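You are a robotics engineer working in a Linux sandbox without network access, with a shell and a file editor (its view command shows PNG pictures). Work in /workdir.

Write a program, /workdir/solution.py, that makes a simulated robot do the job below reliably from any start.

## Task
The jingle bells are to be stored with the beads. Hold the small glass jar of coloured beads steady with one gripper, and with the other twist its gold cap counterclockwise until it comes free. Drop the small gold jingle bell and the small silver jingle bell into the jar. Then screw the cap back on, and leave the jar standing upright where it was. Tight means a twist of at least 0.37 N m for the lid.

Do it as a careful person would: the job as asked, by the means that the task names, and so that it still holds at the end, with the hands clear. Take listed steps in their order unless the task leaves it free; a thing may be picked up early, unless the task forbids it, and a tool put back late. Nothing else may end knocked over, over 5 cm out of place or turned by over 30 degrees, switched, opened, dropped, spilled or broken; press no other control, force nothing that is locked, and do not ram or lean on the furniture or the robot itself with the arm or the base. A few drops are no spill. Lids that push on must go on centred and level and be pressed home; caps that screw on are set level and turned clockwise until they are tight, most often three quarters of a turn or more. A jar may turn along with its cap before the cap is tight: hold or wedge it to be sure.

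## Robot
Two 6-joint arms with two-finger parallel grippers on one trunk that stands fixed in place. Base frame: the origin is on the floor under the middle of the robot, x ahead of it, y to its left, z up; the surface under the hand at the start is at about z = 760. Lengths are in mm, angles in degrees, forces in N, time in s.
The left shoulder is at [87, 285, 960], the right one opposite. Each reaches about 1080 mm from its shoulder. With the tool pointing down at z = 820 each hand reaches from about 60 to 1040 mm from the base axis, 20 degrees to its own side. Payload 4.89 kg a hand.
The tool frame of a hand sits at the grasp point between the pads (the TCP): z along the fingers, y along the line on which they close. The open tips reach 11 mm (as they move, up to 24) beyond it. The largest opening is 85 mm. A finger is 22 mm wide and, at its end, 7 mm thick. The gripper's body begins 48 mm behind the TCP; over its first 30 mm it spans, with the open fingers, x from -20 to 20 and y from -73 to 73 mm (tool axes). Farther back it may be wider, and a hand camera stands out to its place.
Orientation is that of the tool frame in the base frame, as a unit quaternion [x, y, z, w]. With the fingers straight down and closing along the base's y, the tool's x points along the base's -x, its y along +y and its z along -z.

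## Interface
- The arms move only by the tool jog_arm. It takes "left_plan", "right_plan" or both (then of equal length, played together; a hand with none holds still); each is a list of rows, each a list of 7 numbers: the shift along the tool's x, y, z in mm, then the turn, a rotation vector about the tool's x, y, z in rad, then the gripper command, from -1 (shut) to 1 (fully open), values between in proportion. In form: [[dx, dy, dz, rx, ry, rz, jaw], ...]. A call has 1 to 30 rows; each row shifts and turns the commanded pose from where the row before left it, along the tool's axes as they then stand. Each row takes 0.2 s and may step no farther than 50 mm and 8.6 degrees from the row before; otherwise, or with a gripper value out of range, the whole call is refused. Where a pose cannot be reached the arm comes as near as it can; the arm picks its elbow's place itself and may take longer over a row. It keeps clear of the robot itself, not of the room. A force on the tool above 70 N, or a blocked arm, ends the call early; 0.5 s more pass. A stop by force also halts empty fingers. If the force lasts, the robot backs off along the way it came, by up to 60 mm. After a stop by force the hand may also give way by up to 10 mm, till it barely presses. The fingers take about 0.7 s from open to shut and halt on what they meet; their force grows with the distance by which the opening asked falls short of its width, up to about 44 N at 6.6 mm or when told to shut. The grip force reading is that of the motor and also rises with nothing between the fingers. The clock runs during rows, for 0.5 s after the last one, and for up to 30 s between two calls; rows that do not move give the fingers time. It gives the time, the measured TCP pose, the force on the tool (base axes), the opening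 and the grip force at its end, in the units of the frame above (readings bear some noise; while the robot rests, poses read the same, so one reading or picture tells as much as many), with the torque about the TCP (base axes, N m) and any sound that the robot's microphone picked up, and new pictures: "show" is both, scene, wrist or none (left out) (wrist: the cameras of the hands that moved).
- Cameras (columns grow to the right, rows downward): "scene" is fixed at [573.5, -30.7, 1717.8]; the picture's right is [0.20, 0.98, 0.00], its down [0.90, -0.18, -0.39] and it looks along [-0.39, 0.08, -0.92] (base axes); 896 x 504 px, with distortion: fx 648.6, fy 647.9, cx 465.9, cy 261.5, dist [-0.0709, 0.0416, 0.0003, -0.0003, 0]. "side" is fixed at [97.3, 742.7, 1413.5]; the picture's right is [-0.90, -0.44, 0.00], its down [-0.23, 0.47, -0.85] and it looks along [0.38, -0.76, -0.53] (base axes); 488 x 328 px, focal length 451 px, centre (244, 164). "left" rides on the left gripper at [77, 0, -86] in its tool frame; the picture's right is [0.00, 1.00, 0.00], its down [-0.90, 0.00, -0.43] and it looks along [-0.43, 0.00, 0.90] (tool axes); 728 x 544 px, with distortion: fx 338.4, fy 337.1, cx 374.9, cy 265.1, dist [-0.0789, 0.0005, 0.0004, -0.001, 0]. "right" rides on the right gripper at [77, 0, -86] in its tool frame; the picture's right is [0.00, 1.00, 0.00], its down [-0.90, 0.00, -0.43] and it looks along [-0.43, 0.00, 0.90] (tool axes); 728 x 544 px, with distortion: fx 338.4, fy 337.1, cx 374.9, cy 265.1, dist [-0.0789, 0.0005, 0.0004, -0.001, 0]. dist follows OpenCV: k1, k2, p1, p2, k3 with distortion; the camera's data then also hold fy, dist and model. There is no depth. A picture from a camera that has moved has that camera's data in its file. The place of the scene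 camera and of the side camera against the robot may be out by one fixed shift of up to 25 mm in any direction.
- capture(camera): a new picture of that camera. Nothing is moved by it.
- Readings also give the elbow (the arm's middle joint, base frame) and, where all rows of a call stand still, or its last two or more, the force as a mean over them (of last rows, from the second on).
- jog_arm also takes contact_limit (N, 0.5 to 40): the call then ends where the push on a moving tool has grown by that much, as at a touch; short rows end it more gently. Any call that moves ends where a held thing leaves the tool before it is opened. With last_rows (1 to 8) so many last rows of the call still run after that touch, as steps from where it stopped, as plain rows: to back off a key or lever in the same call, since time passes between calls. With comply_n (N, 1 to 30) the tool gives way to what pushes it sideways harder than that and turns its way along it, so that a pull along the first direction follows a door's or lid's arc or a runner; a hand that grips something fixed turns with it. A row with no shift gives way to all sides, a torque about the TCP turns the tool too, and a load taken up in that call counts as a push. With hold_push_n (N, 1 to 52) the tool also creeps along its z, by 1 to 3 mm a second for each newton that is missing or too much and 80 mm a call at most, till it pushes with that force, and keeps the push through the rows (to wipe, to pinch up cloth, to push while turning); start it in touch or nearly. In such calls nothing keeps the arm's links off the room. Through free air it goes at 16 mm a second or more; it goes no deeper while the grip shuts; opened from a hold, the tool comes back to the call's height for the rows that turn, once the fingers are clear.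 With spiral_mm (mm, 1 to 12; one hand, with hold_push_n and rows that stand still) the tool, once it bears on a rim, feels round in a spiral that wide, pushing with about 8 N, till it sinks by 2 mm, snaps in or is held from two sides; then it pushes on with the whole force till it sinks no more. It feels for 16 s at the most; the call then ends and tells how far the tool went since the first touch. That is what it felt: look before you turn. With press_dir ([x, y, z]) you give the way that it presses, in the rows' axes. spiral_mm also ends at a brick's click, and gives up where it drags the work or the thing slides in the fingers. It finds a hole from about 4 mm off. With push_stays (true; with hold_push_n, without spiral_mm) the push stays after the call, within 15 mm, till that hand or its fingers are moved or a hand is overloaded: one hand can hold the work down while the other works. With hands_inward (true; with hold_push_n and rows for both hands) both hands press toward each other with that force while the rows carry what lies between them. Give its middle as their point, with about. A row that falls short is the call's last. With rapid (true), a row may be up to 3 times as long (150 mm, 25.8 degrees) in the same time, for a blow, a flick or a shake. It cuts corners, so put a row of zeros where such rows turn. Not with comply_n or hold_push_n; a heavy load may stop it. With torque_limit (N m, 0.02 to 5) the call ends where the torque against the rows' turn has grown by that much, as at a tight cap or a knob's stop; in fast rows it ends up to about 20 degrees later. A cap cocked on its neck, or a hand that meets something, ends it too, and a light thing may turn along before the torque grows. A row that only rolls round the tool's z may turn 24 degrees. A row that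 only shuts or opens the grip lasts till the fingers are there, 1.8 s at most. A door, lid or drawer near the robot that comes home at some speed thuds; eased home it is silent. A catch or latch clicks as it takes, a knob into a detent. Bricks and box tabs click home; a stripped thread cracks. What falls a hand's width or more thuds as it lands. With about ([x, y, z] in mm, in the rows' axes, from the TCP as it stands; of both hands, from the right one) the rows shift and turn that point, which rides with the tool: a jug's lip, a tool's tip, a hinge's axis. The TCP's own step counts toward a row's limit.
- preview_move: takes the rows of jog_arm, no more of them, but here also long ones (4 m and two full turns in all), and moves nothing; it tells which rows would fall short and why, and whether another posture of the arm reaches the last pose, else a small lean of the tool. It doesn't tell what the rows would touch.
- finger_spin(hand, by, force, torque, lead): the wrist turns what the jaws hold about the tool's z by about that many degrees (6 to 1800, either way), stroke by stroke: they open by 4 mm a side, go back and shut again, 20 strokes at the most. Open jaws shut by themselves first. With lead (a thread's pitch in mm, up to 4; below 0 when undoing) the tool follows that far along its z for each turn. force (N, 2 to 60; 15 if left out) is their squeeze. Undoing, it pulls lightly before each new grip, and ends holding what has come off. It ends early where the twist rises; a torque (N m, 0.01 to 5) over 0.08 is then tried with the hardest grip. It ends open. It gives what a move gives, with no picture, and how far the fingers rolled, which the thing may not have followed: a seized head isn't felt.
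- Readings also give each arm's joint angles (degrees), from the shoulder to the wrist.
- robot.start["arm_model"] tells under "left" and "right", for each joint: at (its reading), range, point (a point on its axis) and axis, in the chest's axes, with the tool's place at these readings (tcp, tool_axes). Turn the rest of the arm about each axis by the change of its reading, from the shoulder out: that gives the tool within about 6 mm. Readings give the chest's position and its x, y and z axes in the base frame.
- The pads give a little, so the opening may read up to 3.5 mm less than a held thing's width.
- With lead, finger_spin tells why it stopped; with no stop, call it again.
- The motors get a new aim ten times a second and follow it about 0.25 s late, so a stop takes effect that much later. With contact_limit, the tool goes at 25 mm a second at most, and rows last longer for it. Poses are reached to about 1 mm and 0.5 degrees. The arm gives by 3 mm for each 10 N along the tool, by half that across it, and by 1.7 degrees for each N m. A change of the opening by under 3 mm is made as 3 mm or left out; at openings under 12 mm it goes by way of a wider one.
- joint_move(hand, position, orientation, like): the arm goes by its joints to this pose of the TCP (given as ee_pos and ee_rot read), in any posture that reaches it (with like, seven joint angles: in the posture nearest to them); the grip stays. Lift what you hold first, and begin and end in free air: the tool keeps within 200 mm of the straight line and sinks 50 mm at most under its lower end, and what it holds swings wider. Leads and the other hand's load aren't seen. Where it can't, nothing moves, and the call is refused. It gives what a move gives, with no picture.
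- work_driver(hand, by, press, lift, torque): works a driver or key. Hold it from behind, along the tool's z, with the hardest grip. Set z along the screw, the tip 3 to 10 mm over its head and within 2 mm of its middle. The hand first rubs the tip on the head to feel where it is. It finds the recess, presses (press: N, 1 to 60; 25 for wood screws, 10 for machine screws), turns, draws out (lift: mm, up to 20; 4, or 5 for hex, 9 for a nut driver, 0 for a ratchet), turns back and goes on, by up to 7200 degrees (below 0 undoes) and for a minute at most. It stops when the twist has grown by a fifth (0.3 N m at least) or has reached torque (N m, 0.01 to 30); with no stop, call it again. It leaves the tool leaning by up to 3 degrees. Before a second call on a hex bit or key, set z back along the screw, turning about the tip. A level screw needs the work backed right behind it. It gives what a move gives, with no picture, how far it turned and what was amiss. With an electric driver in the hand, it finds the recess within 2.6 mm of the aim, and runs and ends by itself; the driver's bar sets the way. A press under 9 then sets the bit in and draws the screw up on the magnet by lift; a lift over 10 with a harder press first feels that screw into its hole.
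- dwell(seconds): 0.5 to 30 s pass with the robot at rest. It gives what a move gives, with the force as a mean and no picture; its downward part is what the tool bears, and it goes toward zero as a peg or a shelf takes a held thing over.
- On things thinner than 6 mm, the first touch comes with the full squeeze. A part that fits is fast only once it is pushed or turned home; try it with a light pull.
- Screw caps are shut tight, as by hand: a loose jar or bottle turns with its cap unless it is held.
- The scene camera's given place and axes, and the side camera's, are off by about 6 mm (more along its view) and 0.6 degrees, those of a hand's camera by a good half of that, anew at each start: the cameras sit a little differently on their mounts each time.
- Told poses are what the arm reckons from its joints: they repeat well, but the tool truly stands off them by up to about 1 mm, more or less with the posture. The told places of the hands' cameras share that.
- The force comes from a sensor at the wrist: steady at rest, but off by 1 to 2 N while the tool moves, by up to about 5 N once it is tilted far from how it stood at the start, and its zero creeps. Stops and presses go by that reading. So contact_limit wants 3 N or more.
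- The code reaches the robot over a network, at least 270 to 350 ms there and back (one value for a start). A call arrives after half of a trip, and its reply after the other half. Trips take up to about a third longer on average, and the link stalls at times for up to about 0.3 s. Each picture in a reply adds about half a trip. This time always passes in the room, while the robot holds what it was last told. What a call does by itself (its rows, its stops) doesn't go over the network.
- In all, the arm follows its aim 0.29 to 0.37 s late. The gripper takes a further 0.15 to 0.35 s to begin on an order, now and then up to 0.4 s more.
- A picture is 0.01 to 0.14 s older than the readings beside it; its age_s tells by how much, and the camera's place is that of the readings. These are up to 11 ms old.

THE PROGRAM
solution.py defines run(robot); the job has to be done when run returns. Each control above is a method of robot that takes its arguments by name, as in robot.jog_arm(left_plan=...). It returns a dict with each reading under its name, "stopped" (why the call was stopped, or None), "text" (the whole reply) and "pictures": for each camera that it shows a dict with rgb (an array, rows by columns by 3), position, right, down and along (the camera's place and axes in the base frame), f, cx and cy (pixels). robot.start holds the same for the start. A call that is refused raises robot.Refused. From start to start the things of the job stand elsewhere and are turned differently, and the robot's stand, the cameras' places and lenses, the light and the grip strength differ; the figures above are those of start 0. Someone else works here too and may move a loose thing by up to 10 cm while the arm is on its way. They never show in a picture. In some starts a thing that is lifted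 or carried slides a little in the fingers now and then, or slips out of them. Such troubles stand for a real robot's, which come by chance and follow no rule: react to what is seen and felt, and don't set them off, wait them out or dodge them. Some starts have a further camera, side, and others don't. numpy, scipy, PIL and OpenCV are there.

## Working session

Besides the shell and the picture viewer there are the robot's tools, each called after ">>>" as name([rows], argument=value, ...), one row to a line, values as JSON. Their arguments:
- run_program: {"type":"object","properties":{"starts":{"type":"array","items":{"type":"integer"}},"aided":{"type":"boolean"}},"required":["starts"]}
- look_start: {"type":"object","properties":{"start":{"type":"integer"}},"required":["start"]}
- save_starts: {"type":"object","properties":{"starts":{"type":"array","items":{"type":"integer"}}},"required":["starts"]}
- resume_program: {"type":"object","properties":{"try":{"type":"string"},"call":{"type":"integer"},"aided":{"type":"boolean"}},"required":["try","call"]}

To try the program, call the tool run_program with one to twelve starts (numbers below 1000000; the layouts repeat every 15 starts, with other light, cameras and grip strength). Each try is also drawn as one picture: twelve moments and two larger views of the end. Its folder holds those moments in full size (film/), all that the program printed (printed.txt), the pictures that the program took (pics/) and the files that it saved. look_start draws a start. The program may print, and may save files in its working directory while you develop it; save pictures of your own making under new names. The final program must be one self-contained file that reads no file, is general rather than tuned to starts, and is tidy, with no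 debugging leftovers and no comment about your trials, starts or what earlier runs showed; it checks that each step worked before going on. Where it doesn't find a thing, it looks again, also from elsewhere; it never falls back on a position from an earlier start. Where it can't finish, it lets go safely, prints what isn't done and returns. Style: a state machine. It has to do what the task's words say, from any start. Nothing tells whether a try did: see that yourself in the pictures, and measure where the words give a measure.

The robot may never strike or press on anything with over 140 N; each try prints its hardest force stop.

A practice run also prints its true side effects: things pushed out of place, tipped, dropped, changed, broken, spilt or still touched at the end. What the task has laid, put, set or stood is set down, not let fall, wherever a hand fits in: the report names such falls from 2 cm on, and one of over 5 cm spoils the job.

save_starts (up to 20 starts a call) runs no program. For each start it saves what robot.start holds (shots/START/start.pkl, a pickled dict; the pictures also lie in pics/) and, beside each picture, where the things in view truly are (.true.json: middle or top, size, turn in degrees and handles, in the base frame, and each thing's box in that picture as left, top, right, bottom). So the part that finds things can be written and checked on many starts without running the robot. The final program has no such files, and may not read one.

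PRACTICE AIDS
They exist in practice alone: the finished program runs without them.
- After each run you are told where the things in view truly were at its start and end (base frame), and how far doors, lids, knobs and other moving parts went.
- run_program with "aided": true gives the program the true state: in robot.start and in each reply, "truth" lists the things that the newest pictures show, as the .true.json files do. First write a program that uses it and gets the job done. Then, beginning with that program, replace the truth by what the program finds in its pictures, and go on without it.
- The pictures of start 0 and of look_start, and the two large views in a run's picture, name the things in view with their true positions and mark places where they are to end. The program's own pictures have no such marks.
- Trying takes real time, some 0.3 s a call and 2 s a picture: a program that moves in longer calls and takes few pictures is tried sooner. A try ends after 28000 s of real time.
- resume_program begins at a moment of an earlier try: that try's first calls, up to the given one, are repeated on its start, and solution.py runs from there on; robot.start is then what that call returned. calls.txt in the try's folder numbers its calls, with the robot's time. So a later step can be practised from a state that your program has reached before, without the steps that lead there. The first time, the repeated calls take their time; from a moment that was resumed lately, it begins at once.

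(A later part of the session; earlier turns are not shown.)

```bash
cd /workdir; cat src/30_view.py
```

```text
# ---------------------------------------------------------------- seeing

def blur(image, sigma):
    return cv2.GaussianBlur(image, (0, 0), sigma)


def ramp(value, none, full):
    """0 at `none`, 1 at `full` and in proportion between."""
    return float(np.clip((value - none) / (full - none), 0, 1))


def level_grid(low, high, z, pitch):
    """Points of a level grid between two corners, x along the columns and y along the rows."""
    x, y = np.meshgrid(np.arange(low[0], high[0], pitch), np.arange(low[1], high[1], pitch))
    return np.dstack([x, y, np.full(x.shape, z)])


def spokes(centre, angles, radii):
    """Points at the radii (columns) along level spokes (rows) round a centre."""
    ways = np.column_stack([np.cos(angles), np.sin(angles), np.zeros(len(angles))])
    return centre + ways[:, None] * np.asarray(radii, float)[:, None]


def band_kernel(inner, outer, pitch):
    """Averages over a ring-shaped band."""
    reach = np.ceil(outer / pitch)
    distance = np.hypot(*np.mgrid[-reach:reach + 1, -reach:reach + 1]) * pitch
    band = ((inner <= distance) & (distance <= outer)).astype(np.float32)
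    return band / band.sum()


def peaks(score, least, apart, most):
    """Indices of the highest local maxima."""
    top = (score == cv2.dilate(score, np.ones((apart, apart), np.uint8))) & (score > least)
    return sorted(zip(*np.nonzero(top)), key=lambda index: -score[index])[:most]


class View:
    """A picture with the model of its camera; `balls` are the parts of the robot that may be in it."""

    def __init__(self, picture, balls, offset=0.0):
        self.position = np.array(picture["position"], float) + offset
        self.axes = np.array([picture["right"], picture["down"], picture["along"]], float)
        self.focal = np.array([picture["f"], picture.get("fy", picture["f"])], float)
        self.centre = np.array([picture["cx"], picture["cy"]], float)
        self.dist = np.array(picture.get("dist", np.zeros(5)), float)

        rgb = np.asarray(picture["rgb"], np.float32)
        grey = rgb.mean(axis=2)
        light = (grey > np.percentile(grey, 70)) & (rgb.max(axis=2) < 250)
        white = np.median(rgb[light], axis=0) if light.any() else np.full(3, 250, np.float32)
        self.rgb = rgb / white          # the table is about 1 in each colour
        red, green, blue = cv2.split(self.rgb)
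        self.grey = (red + green + blue) / 3
        self.yellow = np.minimum(red, 1.25 * green) - blue - np.maximum(green - red, 0)
        self.gold = blur(self.yellow, 0.7) / (blur(red, 0.7) + 0.08)
        self.beads = (np.maximum(red - 1.9 * green, green - 1.25 * red) > 0.03).astype(np.float32)

        tones = np.log(self.rgb + 0.15)
        self.edges = blur(tones, 1.5) - blur(tones, 4.0)
        self.busy = np.abs(self.edges).max(axis=2)

        self.free = np.ones(grey.shape, np.float32)
        depths = (balls[:, :3] - self.position) @ self.axes[2]
        for pixel, depth, radius in zip(self.project(balls[:, :3]), depths, balls[:, 3]):
            if depth > radius and np.abs(pixel).max() < 2000:
                size = 1.1 * self.focal[0] * radius / depth + 12
                cv2.circle(self.free, tuple(int(v) for v in pixel), int(size), 0, -1)

    def project(self, points):
        """Pixels (column, row) of points; off the picture for those out of view."""
        local = ((points - self.position) @ self.axes.T).astype(np.float32)
        depth = np.maximum(local[..., 2], 1e-3)
        x, y = np.clip(local[..., 0] / depth, -9, 9), np.clip(local[..., 1] / depth, -9, 9)
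        k1, k2, p1, p2, k3 = map(float, self.dist)
        r2 = np.minimum(x * x + y * y, 3.0)
        gain = 1 + r2 * (k1 + r2 * (k2 + r2 * k3))
        u = x * gain + 2 * p1 * x * y + p2 * (r2 + 2 * x * x)
        v = y * gain + p1 * (r2 + 2 * y * y) + 2 * p2 * x * y
        return (np.stack([u, v], -1) * self.focal + self.centre).astype(np.float32)

    def sample(self, points, *images):
        """The images' values at a 2D array of points; zero outside the picture."""
        pixels = self.project(points)
        return [cv2.remap(image, pixels, None, cv2.INTER_LINEAR) for image in images]

    def onto_plane(self, points, z):
        """Where the points would be taken to lie if they were at the height z."""
        rays = points - self.position
        return self.position + rays * (z - self.position[2]) / rays[..., 2:]

    def bearing(self, point):
        """Direction from the camera to a point, seen from above, in radians."""
        return np.arctan2(*(point - self.position)[1::-1])


def fit_circle(view, centre, radius, angles, response, reach):
    """Shift a level circle onto the peaks of a response to the yellow along its spokes.

    Returns its centre and the share of the spokes whose peak lies on it.
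    """
    centre = np.array(centre, float)
    ways = np.column_stack([np.cos(angles), np.sin(angles)])
    pixel = np.linalg.norm(centre - view.position) / view.focal[0]
    for width in (reach, reach, reach / 2, 3 * pixel, 3 * pixel):
        pitch = pixel / 4
        offsets = np.arange(-width - 4 * pixel, width + 4 * pixel, pitch)
        profiles = np.mean([view.sample(spokes(centre, angles + side, radius + offsets), view.yellow)[0]
                            for side in (-0.02, 0.0, 0.02)], axis=0)
        strength = response(profiles, pitch) * (np.abs(offsets) <= width)
        misses, weights = offsets[strength.argmax(axis=1)], np.clip(strength.max(axis=1) / 0.08, 0, 1)
        shift = np.zeros(2)
        for scale in np.geomspace(width, 0.7 * pixel, 8):
            trust = weights / (1 + ((misses - ways @ shift) / scale) ** 2) ** 2
            shift = np.linalg.solve((ways.T * trust) @ ways + 1e-3 * np.eye(2), (ways.T * trust) @ misses)
        centre[:2] += shift
    on_circle = (np.abs(misses - ways @ shift) < max(1.5 * pixel, 0.8)) & (weights > 0.4)
    return centre, float(on_circle.mean())


def falling_edge(profiles, _pitch):
    return -8 * np.gradient(gaussian_filter1d(profiles, 3, axis=1), axis=1)


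def thin_band(profiles, pitch):
    return 2 * (gaussian_filter1d(profiles, 1.0 / pitch, axis=1) - gaussian_filter1d(profiles, 2.5 / pitch, axis=1))


def fit_cap(view, top, reach=5.0):
    """The middle of the cap's top, by the far part of its edge."""
    angles = view.bearing(top) + np.radians(np.linspace(-100, 100, 50))
    return fit_circle(view, top, CAP_RADIUS, angles, falling_edge, reach)


def fit_ring(view, centre, reach=5.0, arc=180):
    """The middle of the open neck's ring; `arc` is how much is in sight either side of its near point."""
    angles = view.bearing(centre) + np.pi + np.radians(np.linspace(-arc, arc, 60))
    return fit_circle(view, centre, RING_RADIUS, angles, thin_band, reach)


def gold_circles(view, low, high, z, inside, outside):
    """Places at the height z where a band round them is gold and other bands aren't."""
    pitch = 1.5
    grid = level_grid(np.subtract(low, 35), np.add(high, 35), z, pitch)
    gold = np.clip(view.sample(grid, view.gold)[0], 0, 0.45)
    score = cv2.filter2D(gold, -1, band_kernel(*inside, pitch))
    score -= np.mean([cv2.filter2D(gold, -1, band_kernel(*band, pitch)) for band in outside], axis=0)
    return [grid[index] for index in peaks(score, 0.06, 15, 6)]


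def find_caps(view, low, high, z):
    """(top, how sure) of the caps between two corners whose top is at the height z."""
    found = []
    for guess in gold_circles(view, low, high, z, (19, 25), [(27, 33)]):
        away = spokes(np.zeros(3), [view.bearing(guess)], [1.0])[0, 0]
        top, share = max((fit_cap(view, guess + step * away) for step in (0, 6, 12)), key=lambda fit: fit[1])
        face = view.sample(spokes(top, np.radians(np.arange(0, 360, 10)), [5, 11, 17, 23]), view.gold, view.grey)
        filled = np.mean((face[0] > 0.2) | (face[1] > 1.05))
        found.append((top, share * ramp(filled, 0.5, 0.85)))
    return found


def find_rings(view, low, high):
    """(middle, how sure) of the rings of open necks between two corners."""
    found = []
    for guess in gold_circles(view, low, high, RING_HEIGHT, (22, 26), [(15, 20), (28, 33)]):
        centre, share = fit_ring(view, guess)
        inside = view.sample(spokes(centre, np.radians(np.arange(0, 360, 10)), [5, 10, 15]), view.gold)[0]
        found.append((centre, share * ramp(np.mean(inside > 0.25), 0.6, 0.35)))
    return found


def find_jars(view, low, high, top):
    """(place, how sure) of jars of beads: of the cap's top at that height or, with none, of the ring."""
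    found = []
    for place, sure in find_rings(view, low, high) if top is None else find_caps(view, low, high, top):
        filling = [spokes(np.r_[place[:2], TABLE + z], np.radians(np.arange(0, 360, 15)), [8, 15, 22])
                   for z in (10, 22, 34)]
        beads = view.sample(np.vstack(filling), view.beads)[0].mean()
        found.append((place, sure * (0.5 + 0.5 * ramp(beads, 0.005, 0.03))))
    return found


def camera_offset(views, tcp, axes, gap):
    """By how much a hand's camera sits off its given place, in the tool frame.

    The open fingertips are dark against the table. The views must be of one hand, turned alike
    in all of them; tcp is its place in the last.
    """
    brightest = np.log(np.max([view.grey for view in views], axis=0) + 0.05)
    near, far, inner, outer, tip = 9.8, -12.2, gap / 2, gap / 2 + 7.0, 10.3
    edges = [((near, inner + 1.5, tip), (near, outer - 1, tip), (1, 0, 1)),     # from, to, outward
             ((near - 3, inner, tip), (far + 3, inner, tip), (0, -1, 0.5)),
             ((far, inner, tip - 3), (far, inner, tip - 22), (0, -1, 0)),
             ((near, outer, tip - 2), (near, outer, tip - 8), (0, 1, 0))]
    points = np.vstack([np.linspace(a, b, 8) for a, b, _ in edges])
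    normals = np.repeat([np.divide(n, np.linalg.norm(n)) for _, _, n in edges], 8, axis=0)
    points, normals = (np.vstack([v, v * [1, -1, 1]]) @ axes.T for v in (points, normals))
    offset = np.zeros(3)
    for step, count in ((1.5, 9), (0.6, 4), (0.2, 4)):
        trials = offset + step * np.mgrid[(slice(-count, count + 1),) * 3].reshape(3, -1).T
        seen = tcp + points - (trials @ axes.T)[:, None]
        image, probe = blur(brightest, 1.0 + step), (0.3 + 0.7 * step) * normals
        contrast = views[-1].sample(seen + probe, image)[0] - views[-1].sample(seen - probe, image)[0]
        offset = trials[contrast.mean(axis=1).argmax()]
    return offset


def judge_bell(view, centre, kind):
    """How sure it is that a small shiny ball of that metal lies on the table at a place."""
    ahead = (centre - view.position) / np.linalg.norm(centre - view.position)
    across = np.cross(ahead, view.axes[1])
    across /= np.linalg.norm(across)
    down, right = np.mgrid[-18:19, -18:19]
    patch = centre + right[..., None] * across + down[..., None] * np.cross(ahead, across)
    rgb, gold, free = view.sample(patch, view.rgb, view.gold, view.free)
    distance = np.hypot(down, right)
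    core, body, outline, ground = distance < 5, distance < 6.5, distance < 10, (12 < distance) & (distance < 18)

    tones = np.log(blur(rgb, 0.6) + 0.15)
    grey, around = tones.mean(axis=2), tones[ground] - np.median(tones[ground], axis=0)
    slopes = np.stack(np.gradient(grey), -1)[distance < 8.5]
    slopes /= np.maximum(np.linalg.norm(slopes, axis=1, keepdims=True), 0.05)
    weakest, strongest = np.linalg.eigvalsh(slopes.T @ slopes / len(slopes))
    colour = rgb[body].mean(axis=0)
    golden = ramp(np.mean(gold[body] > 0.3), 0.5, 0.8)
    silvery = (ramp(np.ptp(colour) / (colour.max() + 0.01), 0.25, 0.12)
               * ramp(np.percentile(gold[distance < 8.5], 92) - np.median(gold[ground]), 0.17, 0.1)
               * ramp(np.percentile(grey[body], 20) - np.median(grey[ground]), -0.95, -0.7))
    marks = {"colour": golden if kind == "gold" else silvery,
             "round": ramp(weakest / (strongest + 1e-6), 0.3, 0.55),
             "glint": ramp((grey - cv2.morphologyEx(grey, cv2.MORPH_OPEN, np.ones((7, 7))))[core].max(), 0.05, 0.16),
             "darker": ramp(np.median(tones[ground, 2]) - np.median(tones[body, 2]), 0.02, 0.14),
             "even ground": ramp(np.percentile(np.abs(around).max(axis=1), 58), 0.26, 0.14),
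             "plain ground": ramp(np.percentile(np.ptp(around, axis=1), 65), 0.1, 0.05),
             "light ground": ramp(np.median(rgb[ground]), 0.25, 0.4) * ramp(np.mean(gold[ground] > 0.3), 0.4, 0.1),
             "in sight": ramp(free[outline].mean(), 0.7, 0.95)}
    return float(np.prod(list(marks.values())))


def find_bells(view, low, high, kind):
    """(middle, how sure) of what looks like a gold or a silver bell on the table between two corners."""
    grid = level_grid(np.subtract(low, 20), np.add(high, 20), BELL_HEIGHT, 1.0)
    grey, yellow, free = view.sample(grid, blur(view.grey, 0.7), blur(view.yellow, 0.7), view.free)
    busy = np.minimum(np.hypot(*np.gradient(np.log(grey + 0.15))) + np.hypot(*np.gradient(yellow)), 0.1)
    busy *= cv2.erode(free, np.ones((5, 5), np.uint8)) > 0.9
    score = cv2.filter2D(busy, -1, band_kernel(0, 9, 1.0)) - cv2.filter2D(busy, -1, band_kernel(12, 18, 1.0)) / 2
    return [(grid[index], judge_bell(view, grid[index], kind)) for index in peaks(score, 0.035, 11, 200)]


def raised_points(view, others):
    """Points of the edges in a view that the other views show to stand above the table."""
    ground = level_grid(*WORK_AREA, TABLE, 3.0)
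    seen = view.sample(ground, view.free)[0] > 0.9
    if not seen.any():
        return np.zeros((0, 3))
    rows, columns = np.nonzero(seen)
    ground = ground[rows.min():rows.max() + 1, columns.min():columns.max() + 1]
    rise = (view.position - ground) / (view.position[2] - TABLE)

    def window(image):
        return cv2.blur(image, (5, 5))

    def detail(source, points):
        edges, free = source.sample(points, source.edges, source.free)
        return edges, window(np.einsum("ijk,ijk->ij", edges, edges)), window(free) > 0.99

    own, own_power, own_free = detail(view, ground)
    heights, matches = np.arange(0.0, 240.0, 6.0), []
    for height in heights:
        total, count = 0.0, 0.0
        for other in others:
            edges, power, free = detail(other, ground + height * rise)
            total = total + free * 2 * window(np.einsum("ijk,ijk->ij", own, edges)) / (own_power + power + 1e-4)
            count = count + free
        matches.append(np.where(count > 0, total / (count + 0.15), np.nan))
    matches = np.array(matches)
    flat = np.fmax(matches[0], matches[1])
    matches = np.nan_to_num(matches)
    best = matches.max(axis=0)
    height = heights[(matches > best - 0.02).argmax(axis=0)]
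    raised = own_free & (own_power > 0.001) & (best > 0.7) & (best > flat + 0.25)
    return (ground + height[..., None] * rise)[raised]


def find_posts(sweeps):
    """Upright posts (x, y, top, radius) that cover what stands on the table; a sweep is one camera's views."""
    points = np.vstack([raised_points(view, [other for other in sweep if other is not view])
                        for sweep in sweeps for view in sweep])
    cells, counts = np.unique(np.round(points / 12), axis=0, return_counts=True)
    points = 12 * cells[counts >= 6]
    if len(points) == 0:
        return np.zeros((0, 4))
    showing, denying = 0, 0
    for view in sum(sweeps, []):
        busy, free = view.sample(points[None], cv2.dilate(view.busy, np.ones((11, 11), np.uint8)), view.free)
        showing, denying = showing + (free[0] > 0.9), denying + ((free[0] > 0.9) & (busy[0] < BLANK))
    points = points[(denying <= showing // 6) & (showing >= 3)]
    _, clump = connected_components(cdist(points, points) < 38, directed=False)
    standing = [n for n in set(clump) if (clump == n).sum() >= 5 and points[clump == n, 2].min() < TABLE + 70]
    tops = {(x, y): z for x, y, z in points[np.isin(clump, standing)]}
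    return np.array([[x, y, z + 6, 9] for (x, y), z in tops.items()], float).reshape(-1, 4)


def agreed(views, find):
    """The place on which the views agree best, and their summed sureness."""
    found = [[(place, sure) for place, sure in find(view, *WORK_AREA) if sure > 0.3] for view in views]
    best = None, 0.0
    for guess, _ in sum(found, []):
        near = [[item for item in items if np.linalg.norm(item[0] - guess) < 10] for items in found]
        places, sures = zip(*(max(items, key=lambda item: item[1]) for items in near if items))
        support = float(np.sum(np.square(sures)))
        if support > best[1]:
            best = np.average(places, axis=0, weights=sures), support
    return best


def is_bare(views, xy, radius):
    """Whether some view shows nothing but table round a place."""
    disc = spokes(np.r_[xy, TABLE], np.radians(np.arange(0, 360, 6)), np.arange(0, radius, 3.0))
    for view in views:
        busy, grey, gold, free = view.sample(disc, view.busy, view.grey, view.gold, view.free)
        if free.min() > 0.9 and busy.max() < 2 * BLANK and grey.min() > 0.45 and abs(np.median(gold)) < 0.07:
            return True
    return False
```

```bash
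cd /workdir; cat src/50_job.py
```

```text
# ---------------------------------------------------------------- the job

def turned(xy, bearing, distance):
    return xy[:2] + distance * np.array([np.cos(np.radians(bearing)), np.sin(np.radians(bearing))])


class Job:
    """The state machine: each state is a method that returns the next one, or None at the end."""

    def __init__(self, robot):
        self.link = Link(robot)
        self.holder, self.turner = self.link.hands
        self.bearing = None                             # of the hold, while the jar is held
        self.jar = None                                 # x, y
        self.cap_top = CAP_TOP                          # None while the cap is off the jar
        self.cap = None                                 # x, y while it lies on the table
        self.cap_marks = None                           # how it sat in the fingers when it was taken
        self.bells = {"gold": None, "silver": None}     # x, y of those that are not in the jar yet
        self.twist = 0.0                                # with which the cap was screwed back on
        self.views, self.clutter = [], np.zeros((0, 4))

    def run(self):
        state, visits = self.survey, Counter()
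        try:
            while state:
                visits[state] += 1
                if visits[state] > 14:
                    raise Stuck(f"{state.__name__} keeps failing")
                state = state()
        except (Stuck, self.link.robot.Refused) as trouble:
            self.give_up(trouble)

    def next_step(self):
        """The state that goes on from what has been done so far, with empty hands."""
        if self.cap_top is not None:
            return self.hold_jar
        return self.pick_bell if self.bells else self.fetch_cap

    # ------------------------------------------------------------ what the states share

    @property
    def bell(self):
        """The kind of bell whose turn it is."""
        return next(iter(self.bells), None)

    def posts(self, *skipped):
        """All that stands on the table, as posts."""
        things = {"jar": (self.jar, (self.cap_top or RIM) + 1, JAR_RADIUS), "cap": (self.cap, TABLE + 15, CAP_RADIUS + 1)}
        things.update({kind: (xy, TABLE + 20, BELL_RADIUS + 1) for kind, xy in self.bells.items()})
        known = [[*xy, top, radius] for name, (xy, top, radius) in things.items() if xy is not None and name not in skipped]
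        return np.vstack([self.clutter, *known])

    def withdraw(self, hand):
        hand.asked_gap = OPEN
        hand.travel(hand.rest, self.posts())

    def sight(self, hand, find, xy):
        """The thing's place in a new picture: where it was, or else where it surely is now; or None."""
        view = hand.look()
        for reach, least in ((12, 0.35), (STRAY, 0.6)):
            found = [(sure, place) for place, sure in find(view, xy - reach, xy + reach)
                     if sure > least and np.linalg.norm(place[:2] - xy) < reach]
            if found:
                return max(found, key=lambda item: item[0])[1][:2]
        return None

    def hover(self, find, xy, pose_over):
        """Bring the turning hand over a thing, following it if it has been moved; its place, or None."""
        hand = self.turner
        for _ in range(4):
            pose = pose_over(xy)
            hand.travel(pose, self.posts())
            if hand.load and not hand.has_load():
                return None
            seen = self.sight(hand, find, xy)
            if seen is None:
                hand.travel(make_pose(turned(xy, pose[3], -50), max(pose[2], RIM + 50) + 70, pose[3]), self.posts())
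                seen = self.sight(hand, find, xy)
            if seen is None or (np.linalg.norm(seen - xy) < 4 and hand.pose[2] < pose[2] + 10):
                return seen
            xy = seen
        return None

    def measure(self, fit, xy, z, yaws, height_known):
        """(x, y, z) of a gold circle, or None. Seen with the hand turned two ways, the camera's error drops out."""
        hand, terms, seen = self.turner, [], []
        for yaw in yaws:
            hand.travel(make_pose(xy, z + LOOK, yaw), self.posts())
            place, share = fit(hand.look(), np.r_[xy, z])
            if share < 0.45:
                return None
            terms.append(np.hstack([np.eye(2), hand.axes[:2, :2]]))
            seen.append(place[:2])
        x, y, along, across = np.linalg.solve(np.vstack(terms), np.concatenate(seen))
        if abs(across) > 4:
            return None
        if height_known:
            hand.sight_error = along
        return np.array([x, y, z - (along - hand.sight_error) / SIGHT_SLOPE])

    def free_yaws(self, xy, z, gap, *skipped):
        """Two yaws, a quarter turn apart, with room to look at a place; the last has room to go down to z."""
        hand, posts, other = self.turner, self.posts(*skipped), self.turner.other.shape()
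        high, low = ({yaw: min(hand.room([make_pose(xy, level, yaw)], posts, other, gap), 20)
                      for yaw in range(90, 271, 15)} for level in (z + LOOK - CAP_GRIP, z))
        pairs = [(first, last) for first in high for last in low if abs(first - last) == 90]
        return max(pairs, key=lambda pair: min(high[pair[0]], low[pair[1]]) + 0.3 * low[pair[1]]
                   - 0.02 * (abs(pair[0] - hand.pose[3]) + abs(pair[1] - 180)))

    def cap_in_fingers(self):
        """Where the far edge of the cap's top and the near edge of its skirt show, along the tool's x."""
        hand = self.turner
        view, arc = hand.look(), np.radians(np.linspace(-50, 50, 30))
        marks = []
        for depth, side in ((CAP_GRIP, 0.0), (CAP_GRIP + CAP_HEIGHT, np.pi)):
            centre = hand.position + depth * hand.axes[:, 2]
            place, _ = fit_circle(view, centre, CAP_RADIUS, view.bearing(centre) + side + arc, falling_edge, 7.0)
            marks.append((place - centre) @ hand.axes[:, 0])
        return np.array(marks)

    def load_lost(self):
        hand = self.turner
        print(f"The {hand.load} slipped out of the fingers; looking for it.")
        hand.load = None
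        hand.grip(CAP_GAP)
        return self.survey

    # ------------------------------------------------------------ states

    def survey(self):
        """Look the table over with both hands, from more places as long as something is missing."""
        if self.bearing is not None:
            self.release_jar()
        hands, sweeps = self.link.hands, []
        if self.views:
            for hand in (self.turner, self.holder):
                self.withdraw(hand)
        for ahead, aside in ((0, 0), (60, -170), (60, 170), (210, 0)):
            shots = {hand: [] for hand in hands}
            for x, y in ((470, 30), (470, 120), (320, 120), (320, 30)):
                stations = {hand: make_pose((x + ahead, y + aside + 170 * hand.side), HIGH, 180) for hand in hands}
                self.link.jog({hand: hand.rows_through([at_height(hand.pose, max(hand.pose[2], HIGH)), station])
                               for hand, station in stations.items()})
                for hand in hands:
                    shots[hand].append(hand.picture())
            for hand in hands:
                if hand.camera_offset is None:
                    views = [View(*shot) for shot in shots[hand]]
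                    hand.camera_offset = camera_offset(views, hand.position, hand.axes, hand.gap)
                sweeps.append([View(*shot, hand.axes @ hand.camera_offset) for shot in shots[hand]])
            self.views = sum(sweeps, [])
            missing = self.take_stock(1.1 if len(sweeps) == 2 else 0.7)
            if not missing:
                break
        self.clutter = np.zeros((0, 4))
        things, posts = self.posts(), find_posts(sweeps)
        if len(things):
            posts = posts[(cdist(posts[:, :2], things[:, :2]) > things[:, 3] + 20).all(axis=1)]
        posts[posts[:, 2] > TABLE + 85, 2:] = TABLE + 230, 35      # the top of a thin, tall thing hardly shows
        self.clutter = posts
        if missing:
            raise Stuck("can't find the " + " or the ".join(missing))
        return self.next_step()

    def take_stock(self, enough):
        """Find the things in the survey's views; returns the names of those that aren't found."""
        def place_of(find):
            place, support = agreed(self.views, find)
            return place[:2] if support > enough else None

        top = self.cap_top or CAP_TOP + CAP_LIFT
        self.jar = place_of(partial(find_jars, top=None)) if self.cap_top is None else None
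        if self.jar is None:
            self.jar = place_of(partial(find_jars, top=top))
            self.cap_top = self.cap_top if self.jar is None else top
        self.cap = None if self.cap_top else place_of(partial(find_caps, z=TABLE + CAP_HEIGHT))
        self.bells = {kind: place_of(partial(find_bells, kind=kind)) for kind in self.bells}
        wanted = {"jar": self.jar, "cap": self.cap_top or self.cap, **{f"{kind} bell": xy for kind, xy in self.bells.items()}}
        return [name for name, place in wanted.items() if place is None]

    def hold_pose(self, bearing):
        return backed(make_pose(self.jar, HOLD_HEIGHT, bearing, HOLD_TILT), HOLD_SETBACK)

    def plan_hold(self):
        """The hand and the bearing that leave most room, for its way in and for the other hand's strokes."""
        posts, options = self.posts("jar"), []
        for holder in self.link.hands:
            turner = holder.other
            away = turner.shape(turner.rest, turner.seed(turner.rest))
            for angle in np.arange(15, 100, 7.5):
                bearing = 180 + holder.side * angle
                hold = self.hold_pose(bearing)
                start = backed(hold, STAND_OFF)
                way_in = holder.room([at_height(start, RIM + 80), start, backed(hold, STAND_OFF / 2), hold], posts, away, OPEN)
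                if way_in > 0:
                    _, links = holder.shape(hold, holder.seed(hold))
                    strokes = [make_pose(self.jar, CAP_TOP + above, bearing + turn) for above, turn in
                               ((LOOK, STROKE), (LOOK, -STROKE), (CAP_GRIP, -STROKE), (CAP_GRIP, 0), (CAP_GRIP, STROKE))]
                    working = turner.room(strokes, posts, (links, links), CAP_GAP)
                    score = min(way_in, 25) + min(working, 15) + min(working, 0) * 2 - 0.05 * abs(angle - 55)
                    options.append((score + 5 * (holder is self.holder), bearing, holder))
        score, bearing, holder = max(options, key=lambda option: option[0], default=(-np.inf, None, None))
        if not np.isfinite(score):
            raise Stuck("there is no room to hold the jar")
        return holder, bearing

    def hold_jar(self):
        """Come in from the side, looking at each stage whether the jar is still there, and grip it."""
        hand, bearing = self.plan_hold()
        self.holder, self.turner = hand, hand.other
        self.withdraw(self.turner)
        hand.asked_gap = OPEN
        start = backed(self.hold_pose(bearing), STAND_OFF)
        hand.travel(at_height(start, RIM + 80), self.posts())
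        for distance in (STAND_OFF, STAND_OFF / 2, 0.0, None):
            seen = self.sight(hand, partial(find_jars, top=self.cap_top), self.jar)
            moved = seen is None or np.linalg.norm(seen - self.jar) > (10 if distance == STAND_OFF else 6)
            if moved or distance is None:
                break
            self.jar = seen
            if hand.move(backed(self.hold_pose(bearing), distance), step=15, contact_limit=8):
                moved = True
                break
        if not moved and 52 < hand.grip(SHUT) < 65:
            self.bearing = bearing
            return self.unscrew if self.bells else self.tighten
        hand.grip(OPEN)
        hand.move(start if hand.pose[2] < start[2] else hand.pose, at_height(start, RIM + 80), step=20)
        if seen is None:
            return self.survey
        self.jar = seen
        return self.hold_jar

    def release_jar(self):
        hand = self.holder
        hand.grip(OPEN)
        self.bearing = None
        hand.move(backed(hand.pose, STAND_OFF), step=15)

    def over_cap(self, height_known):
        """Measure the cap on the held jar; ends over it, at the start of a stroke. Whether it was seen."""
        self.turner.asked_gap = CAP_GAP
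        sense = 1 if self.bells else -1
        top = self.measure(fit_cap, self.jar, self.cap_top, (self.bearing + sense * STROKE, self.bearing - sense * STROKE), height_known)
        if top is not None:
            self.jar, self.cap_top = top[:2], top[2]
        return top is not None

    def take_cap(self, xy, top, yaw):
        """Grip the cap by its wall; whether it is between the fingers."""
        hand, pose = self.turner, make_pose(xy, top + CAP_GRIP, yaw)
        if hand.pose[2] > pose[2] + 8:
            hand.move(at_height(pose, top + 26), step=15)
            if hand.move(pose, step=5, contact_limit=8):
                return False
        else:
            hand.move(pose)
        hand.settle(pose, 0.5)
        return 45 < hand.grip(SHUT) < 55

    def leave_cap(self):
        hand = self.turner
        hand.load = None
        hand.grip(CAP_GAP)
        hand.move(at_height(hand.pose, hand.pose[2] + LOOK - CAP_GRIP), step=15)

    def unscrew(self):
        """Turn the cap counterclockwise stroke by stroke, until it follows a light pull."""
        hand = self.turner
        if not self.over_cap(height_known=self.cap_top == CAP_TOP):
            return self.survey
        top = self.cap_top
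        for _ in range(12):
            if not self.take_cap(self.jar, top, self.bearing - STROKE):
                break
            top = min(top + THREAD_PITCH * STROKE / 180, CAP_TOP + CAP_LIFT + 1)
            end = make_pose(self.jar, top + CAP_GRIP, self.bearing + STROKE)
            hand.move(end, rest=2)
            before = hand.position[2]
            hand.move(at_height(end, end[2] + 3), step=1.5, rest=2)
            if hand.position[2] - before > 2 and hand.gap > 45:
                hand.load, self.cap_top = "cap", None
                hand.move(at_height(end, RIM + CAP_HEIGHT + CAP_GRIP + 12), step=4)
                return self.park_cap
            hand.move(end)
            hand.grip(CAP_GAP)
        self.cap_top = top
        self.leave_cap()
        return self.unscrew

    def parking_pose(self, z, radius, gap):
        """Where the turning hand can best set its load down: on bare table, near the jar, clear of everything."""
        hand, posts, other = self.turner, self.posts(), self.turner.other.shape()
        options = []
        for distance in (105, 135, 170, 210):
            for bearing in range(0, 360, 20):
                xy = turned(self.jar, bearing, distance)
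                spare = (cdist([xy], posts[:, :2])[0] - posts[:, 3]).min() - radius
                if spare > 15 and is_bare(self.views, xy, radius + 25):
                    for yaw in {hand.pose[3], hand.pose[3] - np.sign(hand.pose[3] - 180) * 45}:
                        pose = make_pose(xy, z, yaw)
                        room = hand.room([at_height(pose, z + 80), pose], posts, other, gap)
                        margin = is_bare(self.views, xy, radius + 55)
                        way = np.linalg.norm(xy - hand.pose[:2]) + abs(yaw - hand.pose[3]) / 2
                        options.append((min(room, 25) + min(spare, 45) / 2 + 8 * margin - 0.08 * way, room, pose))
        score, room, pose = max(options, key=lambda option: option[0], default=(0, 0, None))
        return pose if room > 3 else None

    def set_down(self, pose, gap):
        """Carry the load to a pose, lower it until the table bears it and let go; whether it got there."""
        hand = self.turner
        hand.travel(at_height(pose, pose[2] + 14), self.posts())
        if not hand.has_load():
            return False
        hand.move(at_height(pose, pose[2] - 12), step=1.5, contact_limit=4)
        hand.load = None
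        hand.grip(gap)
        hand.move(at_height(pose, pose[2] + LOOK - CAP_GRIP), step=15)
        return True

    def park_cap(self):
        """Lay the cap on the table and let go of the jar."""
        hand, z = self.turner, TABLE + CAP_HEIGHT + CAP_GRIP
        if not hand.has_load():
            return self.load_lost()
        pose = self.parking_pose(z, CAP_RADIUS, CAP_GAP)
        if pose is None and self.bearing is not None:
            self.release_jar()
            self.withdraw(self.holder)
            return self.park_cap
        if pose is None:
            raise Stuck("there is no room for the cap")
        if not self.set_down(pose, CAP_GAP):
            return self.load_lost()
        self.cap = self.sight(hand, partial(find_caps, z=TABLE + CAP_HEIGHT), pose[:2])
        if self.bearing is not None:
            self.release_jar()
            self.withdraw(self.holder)
        return self.survey if self.cap is None else self.next_step()

    def bell_grasp(self, xy):
        """The pose that takes the bell with most room for the hand."""
        hand, posts, other = self.turner, self.posts(self.bell), self.turner.other.shape()
        options = []
        for tilt in (90, 75, 105):
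            for yaw in range(75, 286, 15):
                pose = backed(make_pose(xy, BELL_HEIGHT + 0.14 * abs(tilt - 90), yaw, tilt), BELL_GRIP)
                room = hand.room([backed(pose, LOOK - BELL_GRIP), pose], posts, other, BELL_GAP)
                options.append((min(room, 25) - 0.03 * abs(yaw - 180) - 0.4 * abs(tilt - 90), pose))
            score, pose = max(options, key=lambda option: option[0])
            if score > 12:
                break
        return pose

    def pick_bell(self):
        hand, kind = self.turner, self.bell
        hand.asked_gap = BELL_GAP

        def pose_over(xy):
            self.bells[kind] = xy
            return backed(self.bell_grasp(xy), LOOK - BELL_GRIP)

        seen = self.hover(partial(find_bells, kind=kind), self.bells[kind], pose_over)
        if seen is None:
            return self.survey
        over = hand.pose + np.r_[seen - self.bells[kind], 0, 0, 0]
        self.bells[kind] = seen
        hand.move(backed(over, -15), step=10)
        hand.move(backed(over, BELL_GRIP - LOOK), step=5, contact_limit=6)
        hand.load = "bell"
        hand.grip(SHUT)
        if not hand.has_load():
            hand.load = None
            hand.grip(BELL_GAP)
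            hand.move(over, step=10)
            return self.pick_bell
        self.bells[kind] = None
        hand.move(backed(over, -15), step=10)
        return self.drop_bell

    def drop_bell(self):
        """Carry the bell over the open jar and let it fall in from just above the rim."""
        hand = self.turner
        if not hand.has_load():
            return self.load_lost()
        yaw = float(np.clip(hand.pose[3], 135, 225))

        def pose_over(xy):
            self.jar = xy
            return make_pose(turned(xy, yaw, -10), RING_HEIGHT + LOOK, yaw)

        seen = self.hover(partial(find_jars, top=None), self.jar, pose_over)
        if seen is not None:
            self.jar = seen
            hand.move(make_pose(seen, RING_HEIGHT + LOOK - 5, yaw), make_pose(seen, RIM + 27, yaw), step=5, contact_limit=4)
        if not hand.has_load():
            return self.load_lost()
        if seen is None or hand.pose[2] > RIM + 30:
            hand.move(at_height(hand.pose, max(hand.pose[2], RING_HEIGHT + LOOK)))
            pose = self.parking_pose(BELL_HEIGHT + BELL_GRIP, BELL_RADIUS, BELL_GAP)
            if pose is None:
                raise Stuck("the jar's mouth isn't to be seen")
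            return self.survey if self.set_down(pose, BELL_GAP) else self.load_lost()
        hand.load = None
        hand.grip(BELL_GAP)
        hand.move(at_height(hand.pose, RING_HEIGHT + LOOK))
        return self.check_bell

    def check_bell(self):
        """The bell is stored if the jar still stands under the hand and the bell doesn't lie beside it."""
        view, kind = self.turner.look(), self.bell
        ring, share = fit_ring(view, np.r_[self.jar, RING_HEIGHT], reach=8.0)
        strays = [place for place, sure in find_bells(view, self.jar - STRAY, self.jar + STRAY, kind)
                  if sure > 0.6 and np.linalg.norm(view.onto_plane(place, TABLE + 35)[:2] - self.jar) > JAR_RADIUS]
        if share < 0.45 or strays:
            return self.survey
        del self.bells[kind]
        return self.next_step()

    def fetch_cap(self):
        """Measure the open neck, then take the cap by its very middle."""
        hand, top = self.turner, TABLE + CAP_HEIGHT
        hand.asked_gap = CAP_GAP
        for name, z, find, fit in (("jar", RING_HEIGHT, partial(find_jars, top=None), fit_ring),
                                   ("cap", top, partial(find_caps, z=top), fit_cap)):
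            yaws = self.free_yaws(getattr(self, name), z + CAP_GRIP + 30 * (name == "jar"), CAP_GAP, name)
            seen = self.hover(find, getattr(self, name), lambda xy: make_pose(xy, z + LOOK, yaws[0]))
            place = None if seen is None else self.measure(fit, seen, z, yaws, height_known=name == "cap")
            if place is None:
                return self.survey
            setattr(self, name, place[:2])
        if not self.take_cap(self.cap, top, yaws[1]):
            self.leave_cap()
            return self.fetch_cap
        self.cap_marks = self.cap_in_fingers()
        hand.load, self.cap = "cap", None
        hand.move(at_height(hand.pose, hand.pose[2] + 12), step=6)
        return self.set_cap

    def set_cap(self):
        """Lower the cap over the neck; where it lands on the rim, lift it and try a little to the side."""
        hand = self.turner
        on_rim = RIM + CAP_HEIGHT + CAP_GRIP
        above = make_pose(self.jar, on_rim + 12, float(np.clip(hand.pose[3], 135, 225)))
        if hand.has_load():
            hand.travel(above, self.posts())
        if not hand.has_load():
            return self.load_lost()
        ring, share = fit_ring(hand.look(), np.r_[self.jar, RING_HEIGHT], arc=60)
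        slide = np.abs(self.cap_in_fingers() - self.cap_marks).max()
        note("set_cap", ring[:2] - self.jar, share, slide)
        if share < 0.45 or np.linalg.norm(ring[:2] - self.jar) > 3 or slide > 1.0:
            return self.park_cap
        tries = [self.jar] + [turned(self.jar, bearing, 1.3) for bearing in range(0, 360, 60)]
        for xy in tries + [turned(self.jar, bearing, 2.4) for bearing in range(15, 360, 30)]:
            pose = make_pose(xy, on_rim + 2.5, above[3])
            hand.move(at_height(hand.pose, max(hand.pose[2], pose[2])), pose, step=5, rest=1)
            hand.settle(pose)
            hand.move(at_height(pose, CAP_TOP + CAP_GRIP - 1), step=1.0, contact_limit=4)
            if not hand.has_load():
                return self.load_lost()
            if hand.position[2] < on_rim - 4:
                self.cap_top = CAP_TOP + CAP_LIFT
                self.leave_cap()
                return self.check_cap
        hand.move(above, step=5)
        return self.park_cap

    def check_cap(self):
        """The cap has to sit low and in the middle before it is turned."""
        yaw = self.turner.pose[3]
        top = self.measure(fit_cap, self.jar, self.cap_top, (yaw, yaw - np.copysign(90, yaw - 180)), height_known=False)
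        note("check_cap", None if top is None else top - np.r_[self.jar, CAP_TOP])
        if top is None:
            return self.survey
        self.jar, self.cap_top = top[:2], top[2]
        return self.hold_jar

    def tighten(self):
        """Turn the cap clockwise under a light push until the twist rises, then on in small steps."""
        hand = self.turner
        if not self.over_cap(height_known=False):
            return self.survey
        start, end = self.bearing + STROKE, self.bearing - STROKE
        top, turn, snug = self.cap_top, 0.0, False
        while not snug and turn < 900:
            if not self.take_cap(self.jar, top, start):
                self.leave_cap()
                return self.tighten
            snug = hand.move(make_pose(hand.pose, hand.pose[2], end), turn=5, hold_push_n=5, torque_limit=0.3)
            turn += start - hand.pose[3]
            top = max(CAP_TOP, self.cap_top - THREAD_PITCH * turn / 360)
            hand.grip(CAP_GAP)
            hand.take_measured_pose()
        self.twist = 0.0
        if snug and self.take_cap(self.jar, top, start):
            idle = hand.read("torque")[2]
            while self.twist < FIRM and hand.pose[3] > end:
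                hand.move(hand.pose - [0, 0, 0, 3, 0], rest=2)
                self.twist = max(self.twist, hand.read("torque")[2] - idle)
        self.leave_cap()
        seen = self.over_cap(height_known=False)
        note("tighten", turn, self.twist, seen, self.cap_top - CAP_TOP)
        if seen and self.twist > TIGHT + 0.08 and self.cap_top < CAP_TOP + 2.5:
            return self.finish
        raise Stuck("the cap doesn't go on")

    def finish(self):
        """Let go, and see that the jar stands where it was held."""
        self.withdraw(self.turner)
        self.release_jar()
        seen = self.sight(self.holder, partial(find_jars, top=CAP_TOP), self.jar)
        self.withdraw(self.holder)
        print(f"Both bells are in the jar, and its cap is on with {self.twist:.2f} N m.")
        if seen is None:
            print("The jar wasn't seen standing upright after it was let go.")

    def give_up(self, trouble):
        """Set down what is carried, take the hands away and tell what isn't done."""
        print(f"Stopped: {trouble}.")
        undone = [f"the {kind} bell isn't in the jar" for kind in self.bells]
        if self.cap_top is None or (self.cap_top != CAP_TOP and self.twist < TIGHT):
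            undone.append("the cap isn't screwed on tight")
        print("Not done: " + "; ".join(undone) + ".")


def run(robot):
    Job(robot).run()
```

```bash
cd /workdir; cat src/90_spy.py; ls runs/009_start2
```

```text
import json, time
LOG = open('log.txt', 'w')
def note(*a):
    print(*[np.round(x, 2).tolist() if isinstance(x, (np.ndarray, float)) else x for x in a], file=LOG, flush=True)
class Spy:
    """dev only: logs calls, truth and pictures"""
    def __init__(s, robot):
        s.r, s.start, s.Refused = robot, robot.start, robot.Refused
        s.things, s.tag, s.count, s.n = {}, 'start', {}, 0
        s.log = open('piclog.jsonl', 'w'); s.last = robot.start
        s.note(robot.start)
    def note(s, r):
        seen = {}
        for t in r.get('truth', []):
            if 'centre' in t: seen.setdefault(t['name'], []).append(t)
        for n, ts in seen.items():
            if n not in ('bead jar', 'lid', 'jingle bell', 'bead bowl', 'ornament stand'): continue
            old = s.things.setdefault(n, [])
            D = lambda a, b: np.linalg.norm(np.subtract(a['centre'], b['centre']))
            if len(old) == 2 and len(ts) == 2:
                if D(old[0], ts[0]) + D(old[1], ts[1]) > D(old[0], ts[1]) + D(old[1], ts[0]): ts = ts[::-1]
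                pairs = [(0, ts[0]), (1, ts[1])]
            elif len(old) < len(ts):
                s.things[n] = ts; continue
            else:
                pairs = [(int(np.argmin([D(o, t) for o in old])), t) for t in ts]
            for i, t in pairs:
                if D(old[i], t) > 1.5 or abs(old[i]['tilt'] - t['tilt']) > 2:
                    note('   MOVED', n, i, old[i]['centre'], '->', t['centre'], 'tilt', t['tilt'])
                old[i] = t
        for c in r.get('pictures', {}):
            s.count[c] = s.count.get(c, -1) + 1
            k = c if c in ('left', 'right') else 'left'
            s.log.write(json.dumps(dict(cam=c, n=s.count[c], tag=s.tag, call=s.n, things=s.things, pos=s.last[k + '_ee_pos'], rot=s.last[k + '_ee_rot'], gap=s.last[k + '_finger_gap'])) + '\n'); s.log.flush()
    def __getattr__(s, name):
        def call(**k):
            r = getattr(s.r, name)(**k); s.n += 1
            if 'time' in r and name != 'capture':
                s.last = r
                extra = [l[:170] for l in r['text'].split('\n') if not l.startswith(('left_', 'right_', 'time', 'chest', 'left joints', 'right joints'))]
                for h in ('left', 'right'):
                    if h + '_plan' in k or name != 'jog_arm':
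                        A = Rotation.from_quat(r[h + '_ee_rot']).as_matrix()
                        note(' #%d %.0fs %s n%d' % (s.n, r['time'], h[0], len(k.get(h + '_plan', []))), r[h + '_ee_pos'], 'yaw %.1f' % (np.degrees(np.arctan2(A[0, 1], -A[1, 1])) % 360), 'F', r[h + '_wrist_force'], 'T', r[h + '_torque'], 'gap', r[h + '_finger_gap'], ' '.join(extra))
            s.note(r)
            return r
        return call
TRAIL = []
def _wrap(name, state):
    f = getattr(Job, name)
    def g(self, *a, **k):
        if state: self.link.robot.tag = name; note('==', name); TRAIL.append(name)
        r = f(self, *a, **k)
        if not state: note('  ->', name, r if not isinstance(r, tuple) else [getattr(x, 'name', x) for x in r], *([self.jar, self.cap, self.bells] if name == 'take_stock' else []))
        return r
    g.__name__ = name; setattr(Job, name, g)
for _n in ('survey hold_jar unscrew park_cap pick_bell drop_bell check_bell fetch_cap set_cap check_cap tighten finish ' + globals().get('MORE_STATES', '')).split(): _wrap(_n, True)
for _n in 'sight measure take_stock plan_hold parking_pose bell_grasp cap_in_fingers free_yaws'.split(): _wrap(_n, False)
def run(robot):
    spy = Spy(robot)
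    try: Job(spy).run()
    finally: print(' '.join(TRAIL), 't=%.0f' % spy.last['time'])
calls.txt
film
film.png
log.txt
piclog.jsonl
pics
printed.txt
solution.py
```

```bash
cd /workdir; grep -n -E "^(==|  ->|set_cap|check_cap|tighten|   MOVED)" runs/009_start2/log.txt | cut -c1-200
```

```text
1:== survey
10:  -> take_stock [] [306.51, 46.36] None {'gold': array([ 367.59971158, -221.30995393]), 'silver': array([322.82344412, -36.23423766])}
11:== hold_jar
12:  -> plan_hold ['left', np.float64(232.5)]
15:  -> sight [307.0, 48.07]
17:  -> sight [306.17, 48.41]
19:  -> sight [306.08, 48.46]
21:  -> sight [306.07, 48.32]
23:== unscrew
26:  -> measure [306.44, 46.17, 850.0]
50:   MOVED lid 0 [307.0, 47.0, 847.0] -> [306.0, 46.0, 849.0] tilt 1
52:   MOVED lid 0 [306.0, 46.0, 849.0] -> [306.0, 46.0, 867.0] tilt 1
53:== park_cap
54:  -> parking_pose [433.3, -0.0, 783.8, 277.5, 90.0]
56:   MOVED lid 0 [306.0, 46.0, 867.0] -> [434.0, 1.0, 782.0] tilt 1
58:   MOVED lid 0 [434.0, 1.0, 782.0] -> [434.0, 1.0, 768.0] tilt 1
61:  -> sight [434.43, -0.61]
65:== pick_bell
66:  -> bell_grasp [367.6, -221.31, 786.5, 180.0, 90.0]
68:  -> sight [365.6, -218.31]
72:   MOVED jingle bell 0 [367.0, -218.0, 770.0] -> [367.0, -219.0, 770.0] tilt 4
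74:   MOVED jingle bell 0 [367.0, -219.0, 770.0] -> [366.0, -219.0, 796.0] tilt 4
75:== drop_bell
77:   MOVED jingle bell 0 [366.0, -219.0, 796.0] -> [316.0, 46.0, 875.0] tilt 4
78:  -> sight [306.32, 46.84]
80:   MOVED jingle bell 0 [317.0, 46.0, 875.0] -> [307.0, 46.0, 858.0] tilt 4
82:   MOVED jingle bell 0 [307.0, 46.0, 858.0] -> [297.0, 57.0, 794.0] tilt 12
84:== check_bell
85:== pick_bell
86:  -> bell_grasp [322.82, -36.23, 786.5, 135.0, 90.0]
88:  -> sight [321.82, -32.23]
89:  -> bell_grasp [321.82, -32.23, 786.5, 135.0, 90.0]
91:  -> sight [321.82, -33.23]
96:   MOVED jingle bell 1 [323.0, -33.0, 770.0] -> [323.0, -34.0, 797.0] tilt 2
97:== drop_bell
99:   MOVED jingle bell 1 [323.0, -34.0, 797.0] -> [314.0, 39.0, 876.0] tilt 2
100:  -> sight [306.14, 46.79]
102:   MOVED jingle bell 1 [314.0, 39.0, 876.0] -> [307.0, 46.0, 859.0] tilt 2
104:   MOVED jingle bell 1 [307.0, 46.0, 859.0] -> [307.0, 45.0, 798.0] tilt 51
106:== check_bell
107:== fetch_cap
108:  -> free_yaws [90, 180]
110:  -> sight [306.32, 46.8]
113:  -> measure [306.36, 46.68, 831.4]
114:  -> free_yaws [90, 180]
116:  -> sight [433.96, -0.05]
119:  -> measure [434.18, -0.4, 773.8]
126:  -> cap_in_fingers [0.39, 0.39]
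128:   MOVED lid 0 [434.0, 0.0, 768.0] -> [434.0, 0.0, 780.0] tilt 0
129:== set_cap
131:   MOVED lid 0 [434.0, 0.0, 780.0] -> [306.0, 48.0, 867.0] tilt 0
132:  -> cap_in_fingers [0.27, 8.6]
133:set_cap [-0.19, 0.61] 0.8 8.21
134:== park_cap
135:  -> parking_pose [433.22, 92.85, 783.8, 180.0, 90.0]
137:   MOVED lid 0 [306.0, 48.0, 867.0] -> [433.0, 94.0, 782.0] tilt 0
139:   MOVED lid 0 [433.0, 94.0, 782.0] -> [433.0, 94.0, 768.0] tilt 0
142:  -> sight [432.75, 92.29]
143:== fetch_cap
144:  -> free_yaws [90, 180]
146:  -> sight [306.35, 46.73]
149:  -> measure [306.06, 46.55, 831.92]
150:  -> free_yaws [90, 180]
152:  -> sight [432.43, 92.46]
155:  -> measure [432.6, 92.5, 773.8]
162:   MOVED lid 0 [433.0, 94.0, 767.0] -> [433.0, 92.0, 768.0] tilt 0
163:  -> cap_in_fingers [-0.33, -0.0]
165:   MOVED lid 0 [433.0, 92.0, 768.0] -> [433.0, 92.0, 780.0] tilt 0
166:== set_cap
168:   MOVED lid 0 [433.0, 92.0, 780.0] -> [306.0, 47.0, 868.0] tilt 0
169:  -> cap_in_fingers [-0.36, 0.31]
170:set_cap [0.16, 0.52] 0.82 0.32
172:   MOVED lid 0 [306.0, 47.0, 868.0] -> [306.0, 47.0, 858.0] tilt 0
174:   MOVED lid 0 [306.0, 47.0, 858.0] -> [306.0, 47.0, 855.0] tilt 0
176:   MOVED lid 0 [306.0, 47.0, 855.0] -> [306.0, 46.0, 859.0] tilt 1
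181:   MOVED lid 0 [306.0, 47.0, 859.0] -> [306.0, 47.0, 847.0] tilt 1
184:== check_cap
187:  -> measure [307.47, 46.5, 852.71]
188:check_cap [1.41, -0.05, 2.71]
189:== hold_jar
190:  -> plan_hold ['left', np.float64(232.5)]
193:  -> sight [306.48, 47.47]
195:  -> sight [306.0, 47.48]
197:  -> sight [305.92, 47.3]
199:  -> sight [306.14, 47.61]
201:== tighten
204:  -> measure [306.69, 46.9, 853.03]
233:  -> measure [307.64, 47.22, 849.97]
234:tighten 252.43 0.62 True -0.03
235:== finish
239:  -> sight [306.56, 48.37]
```

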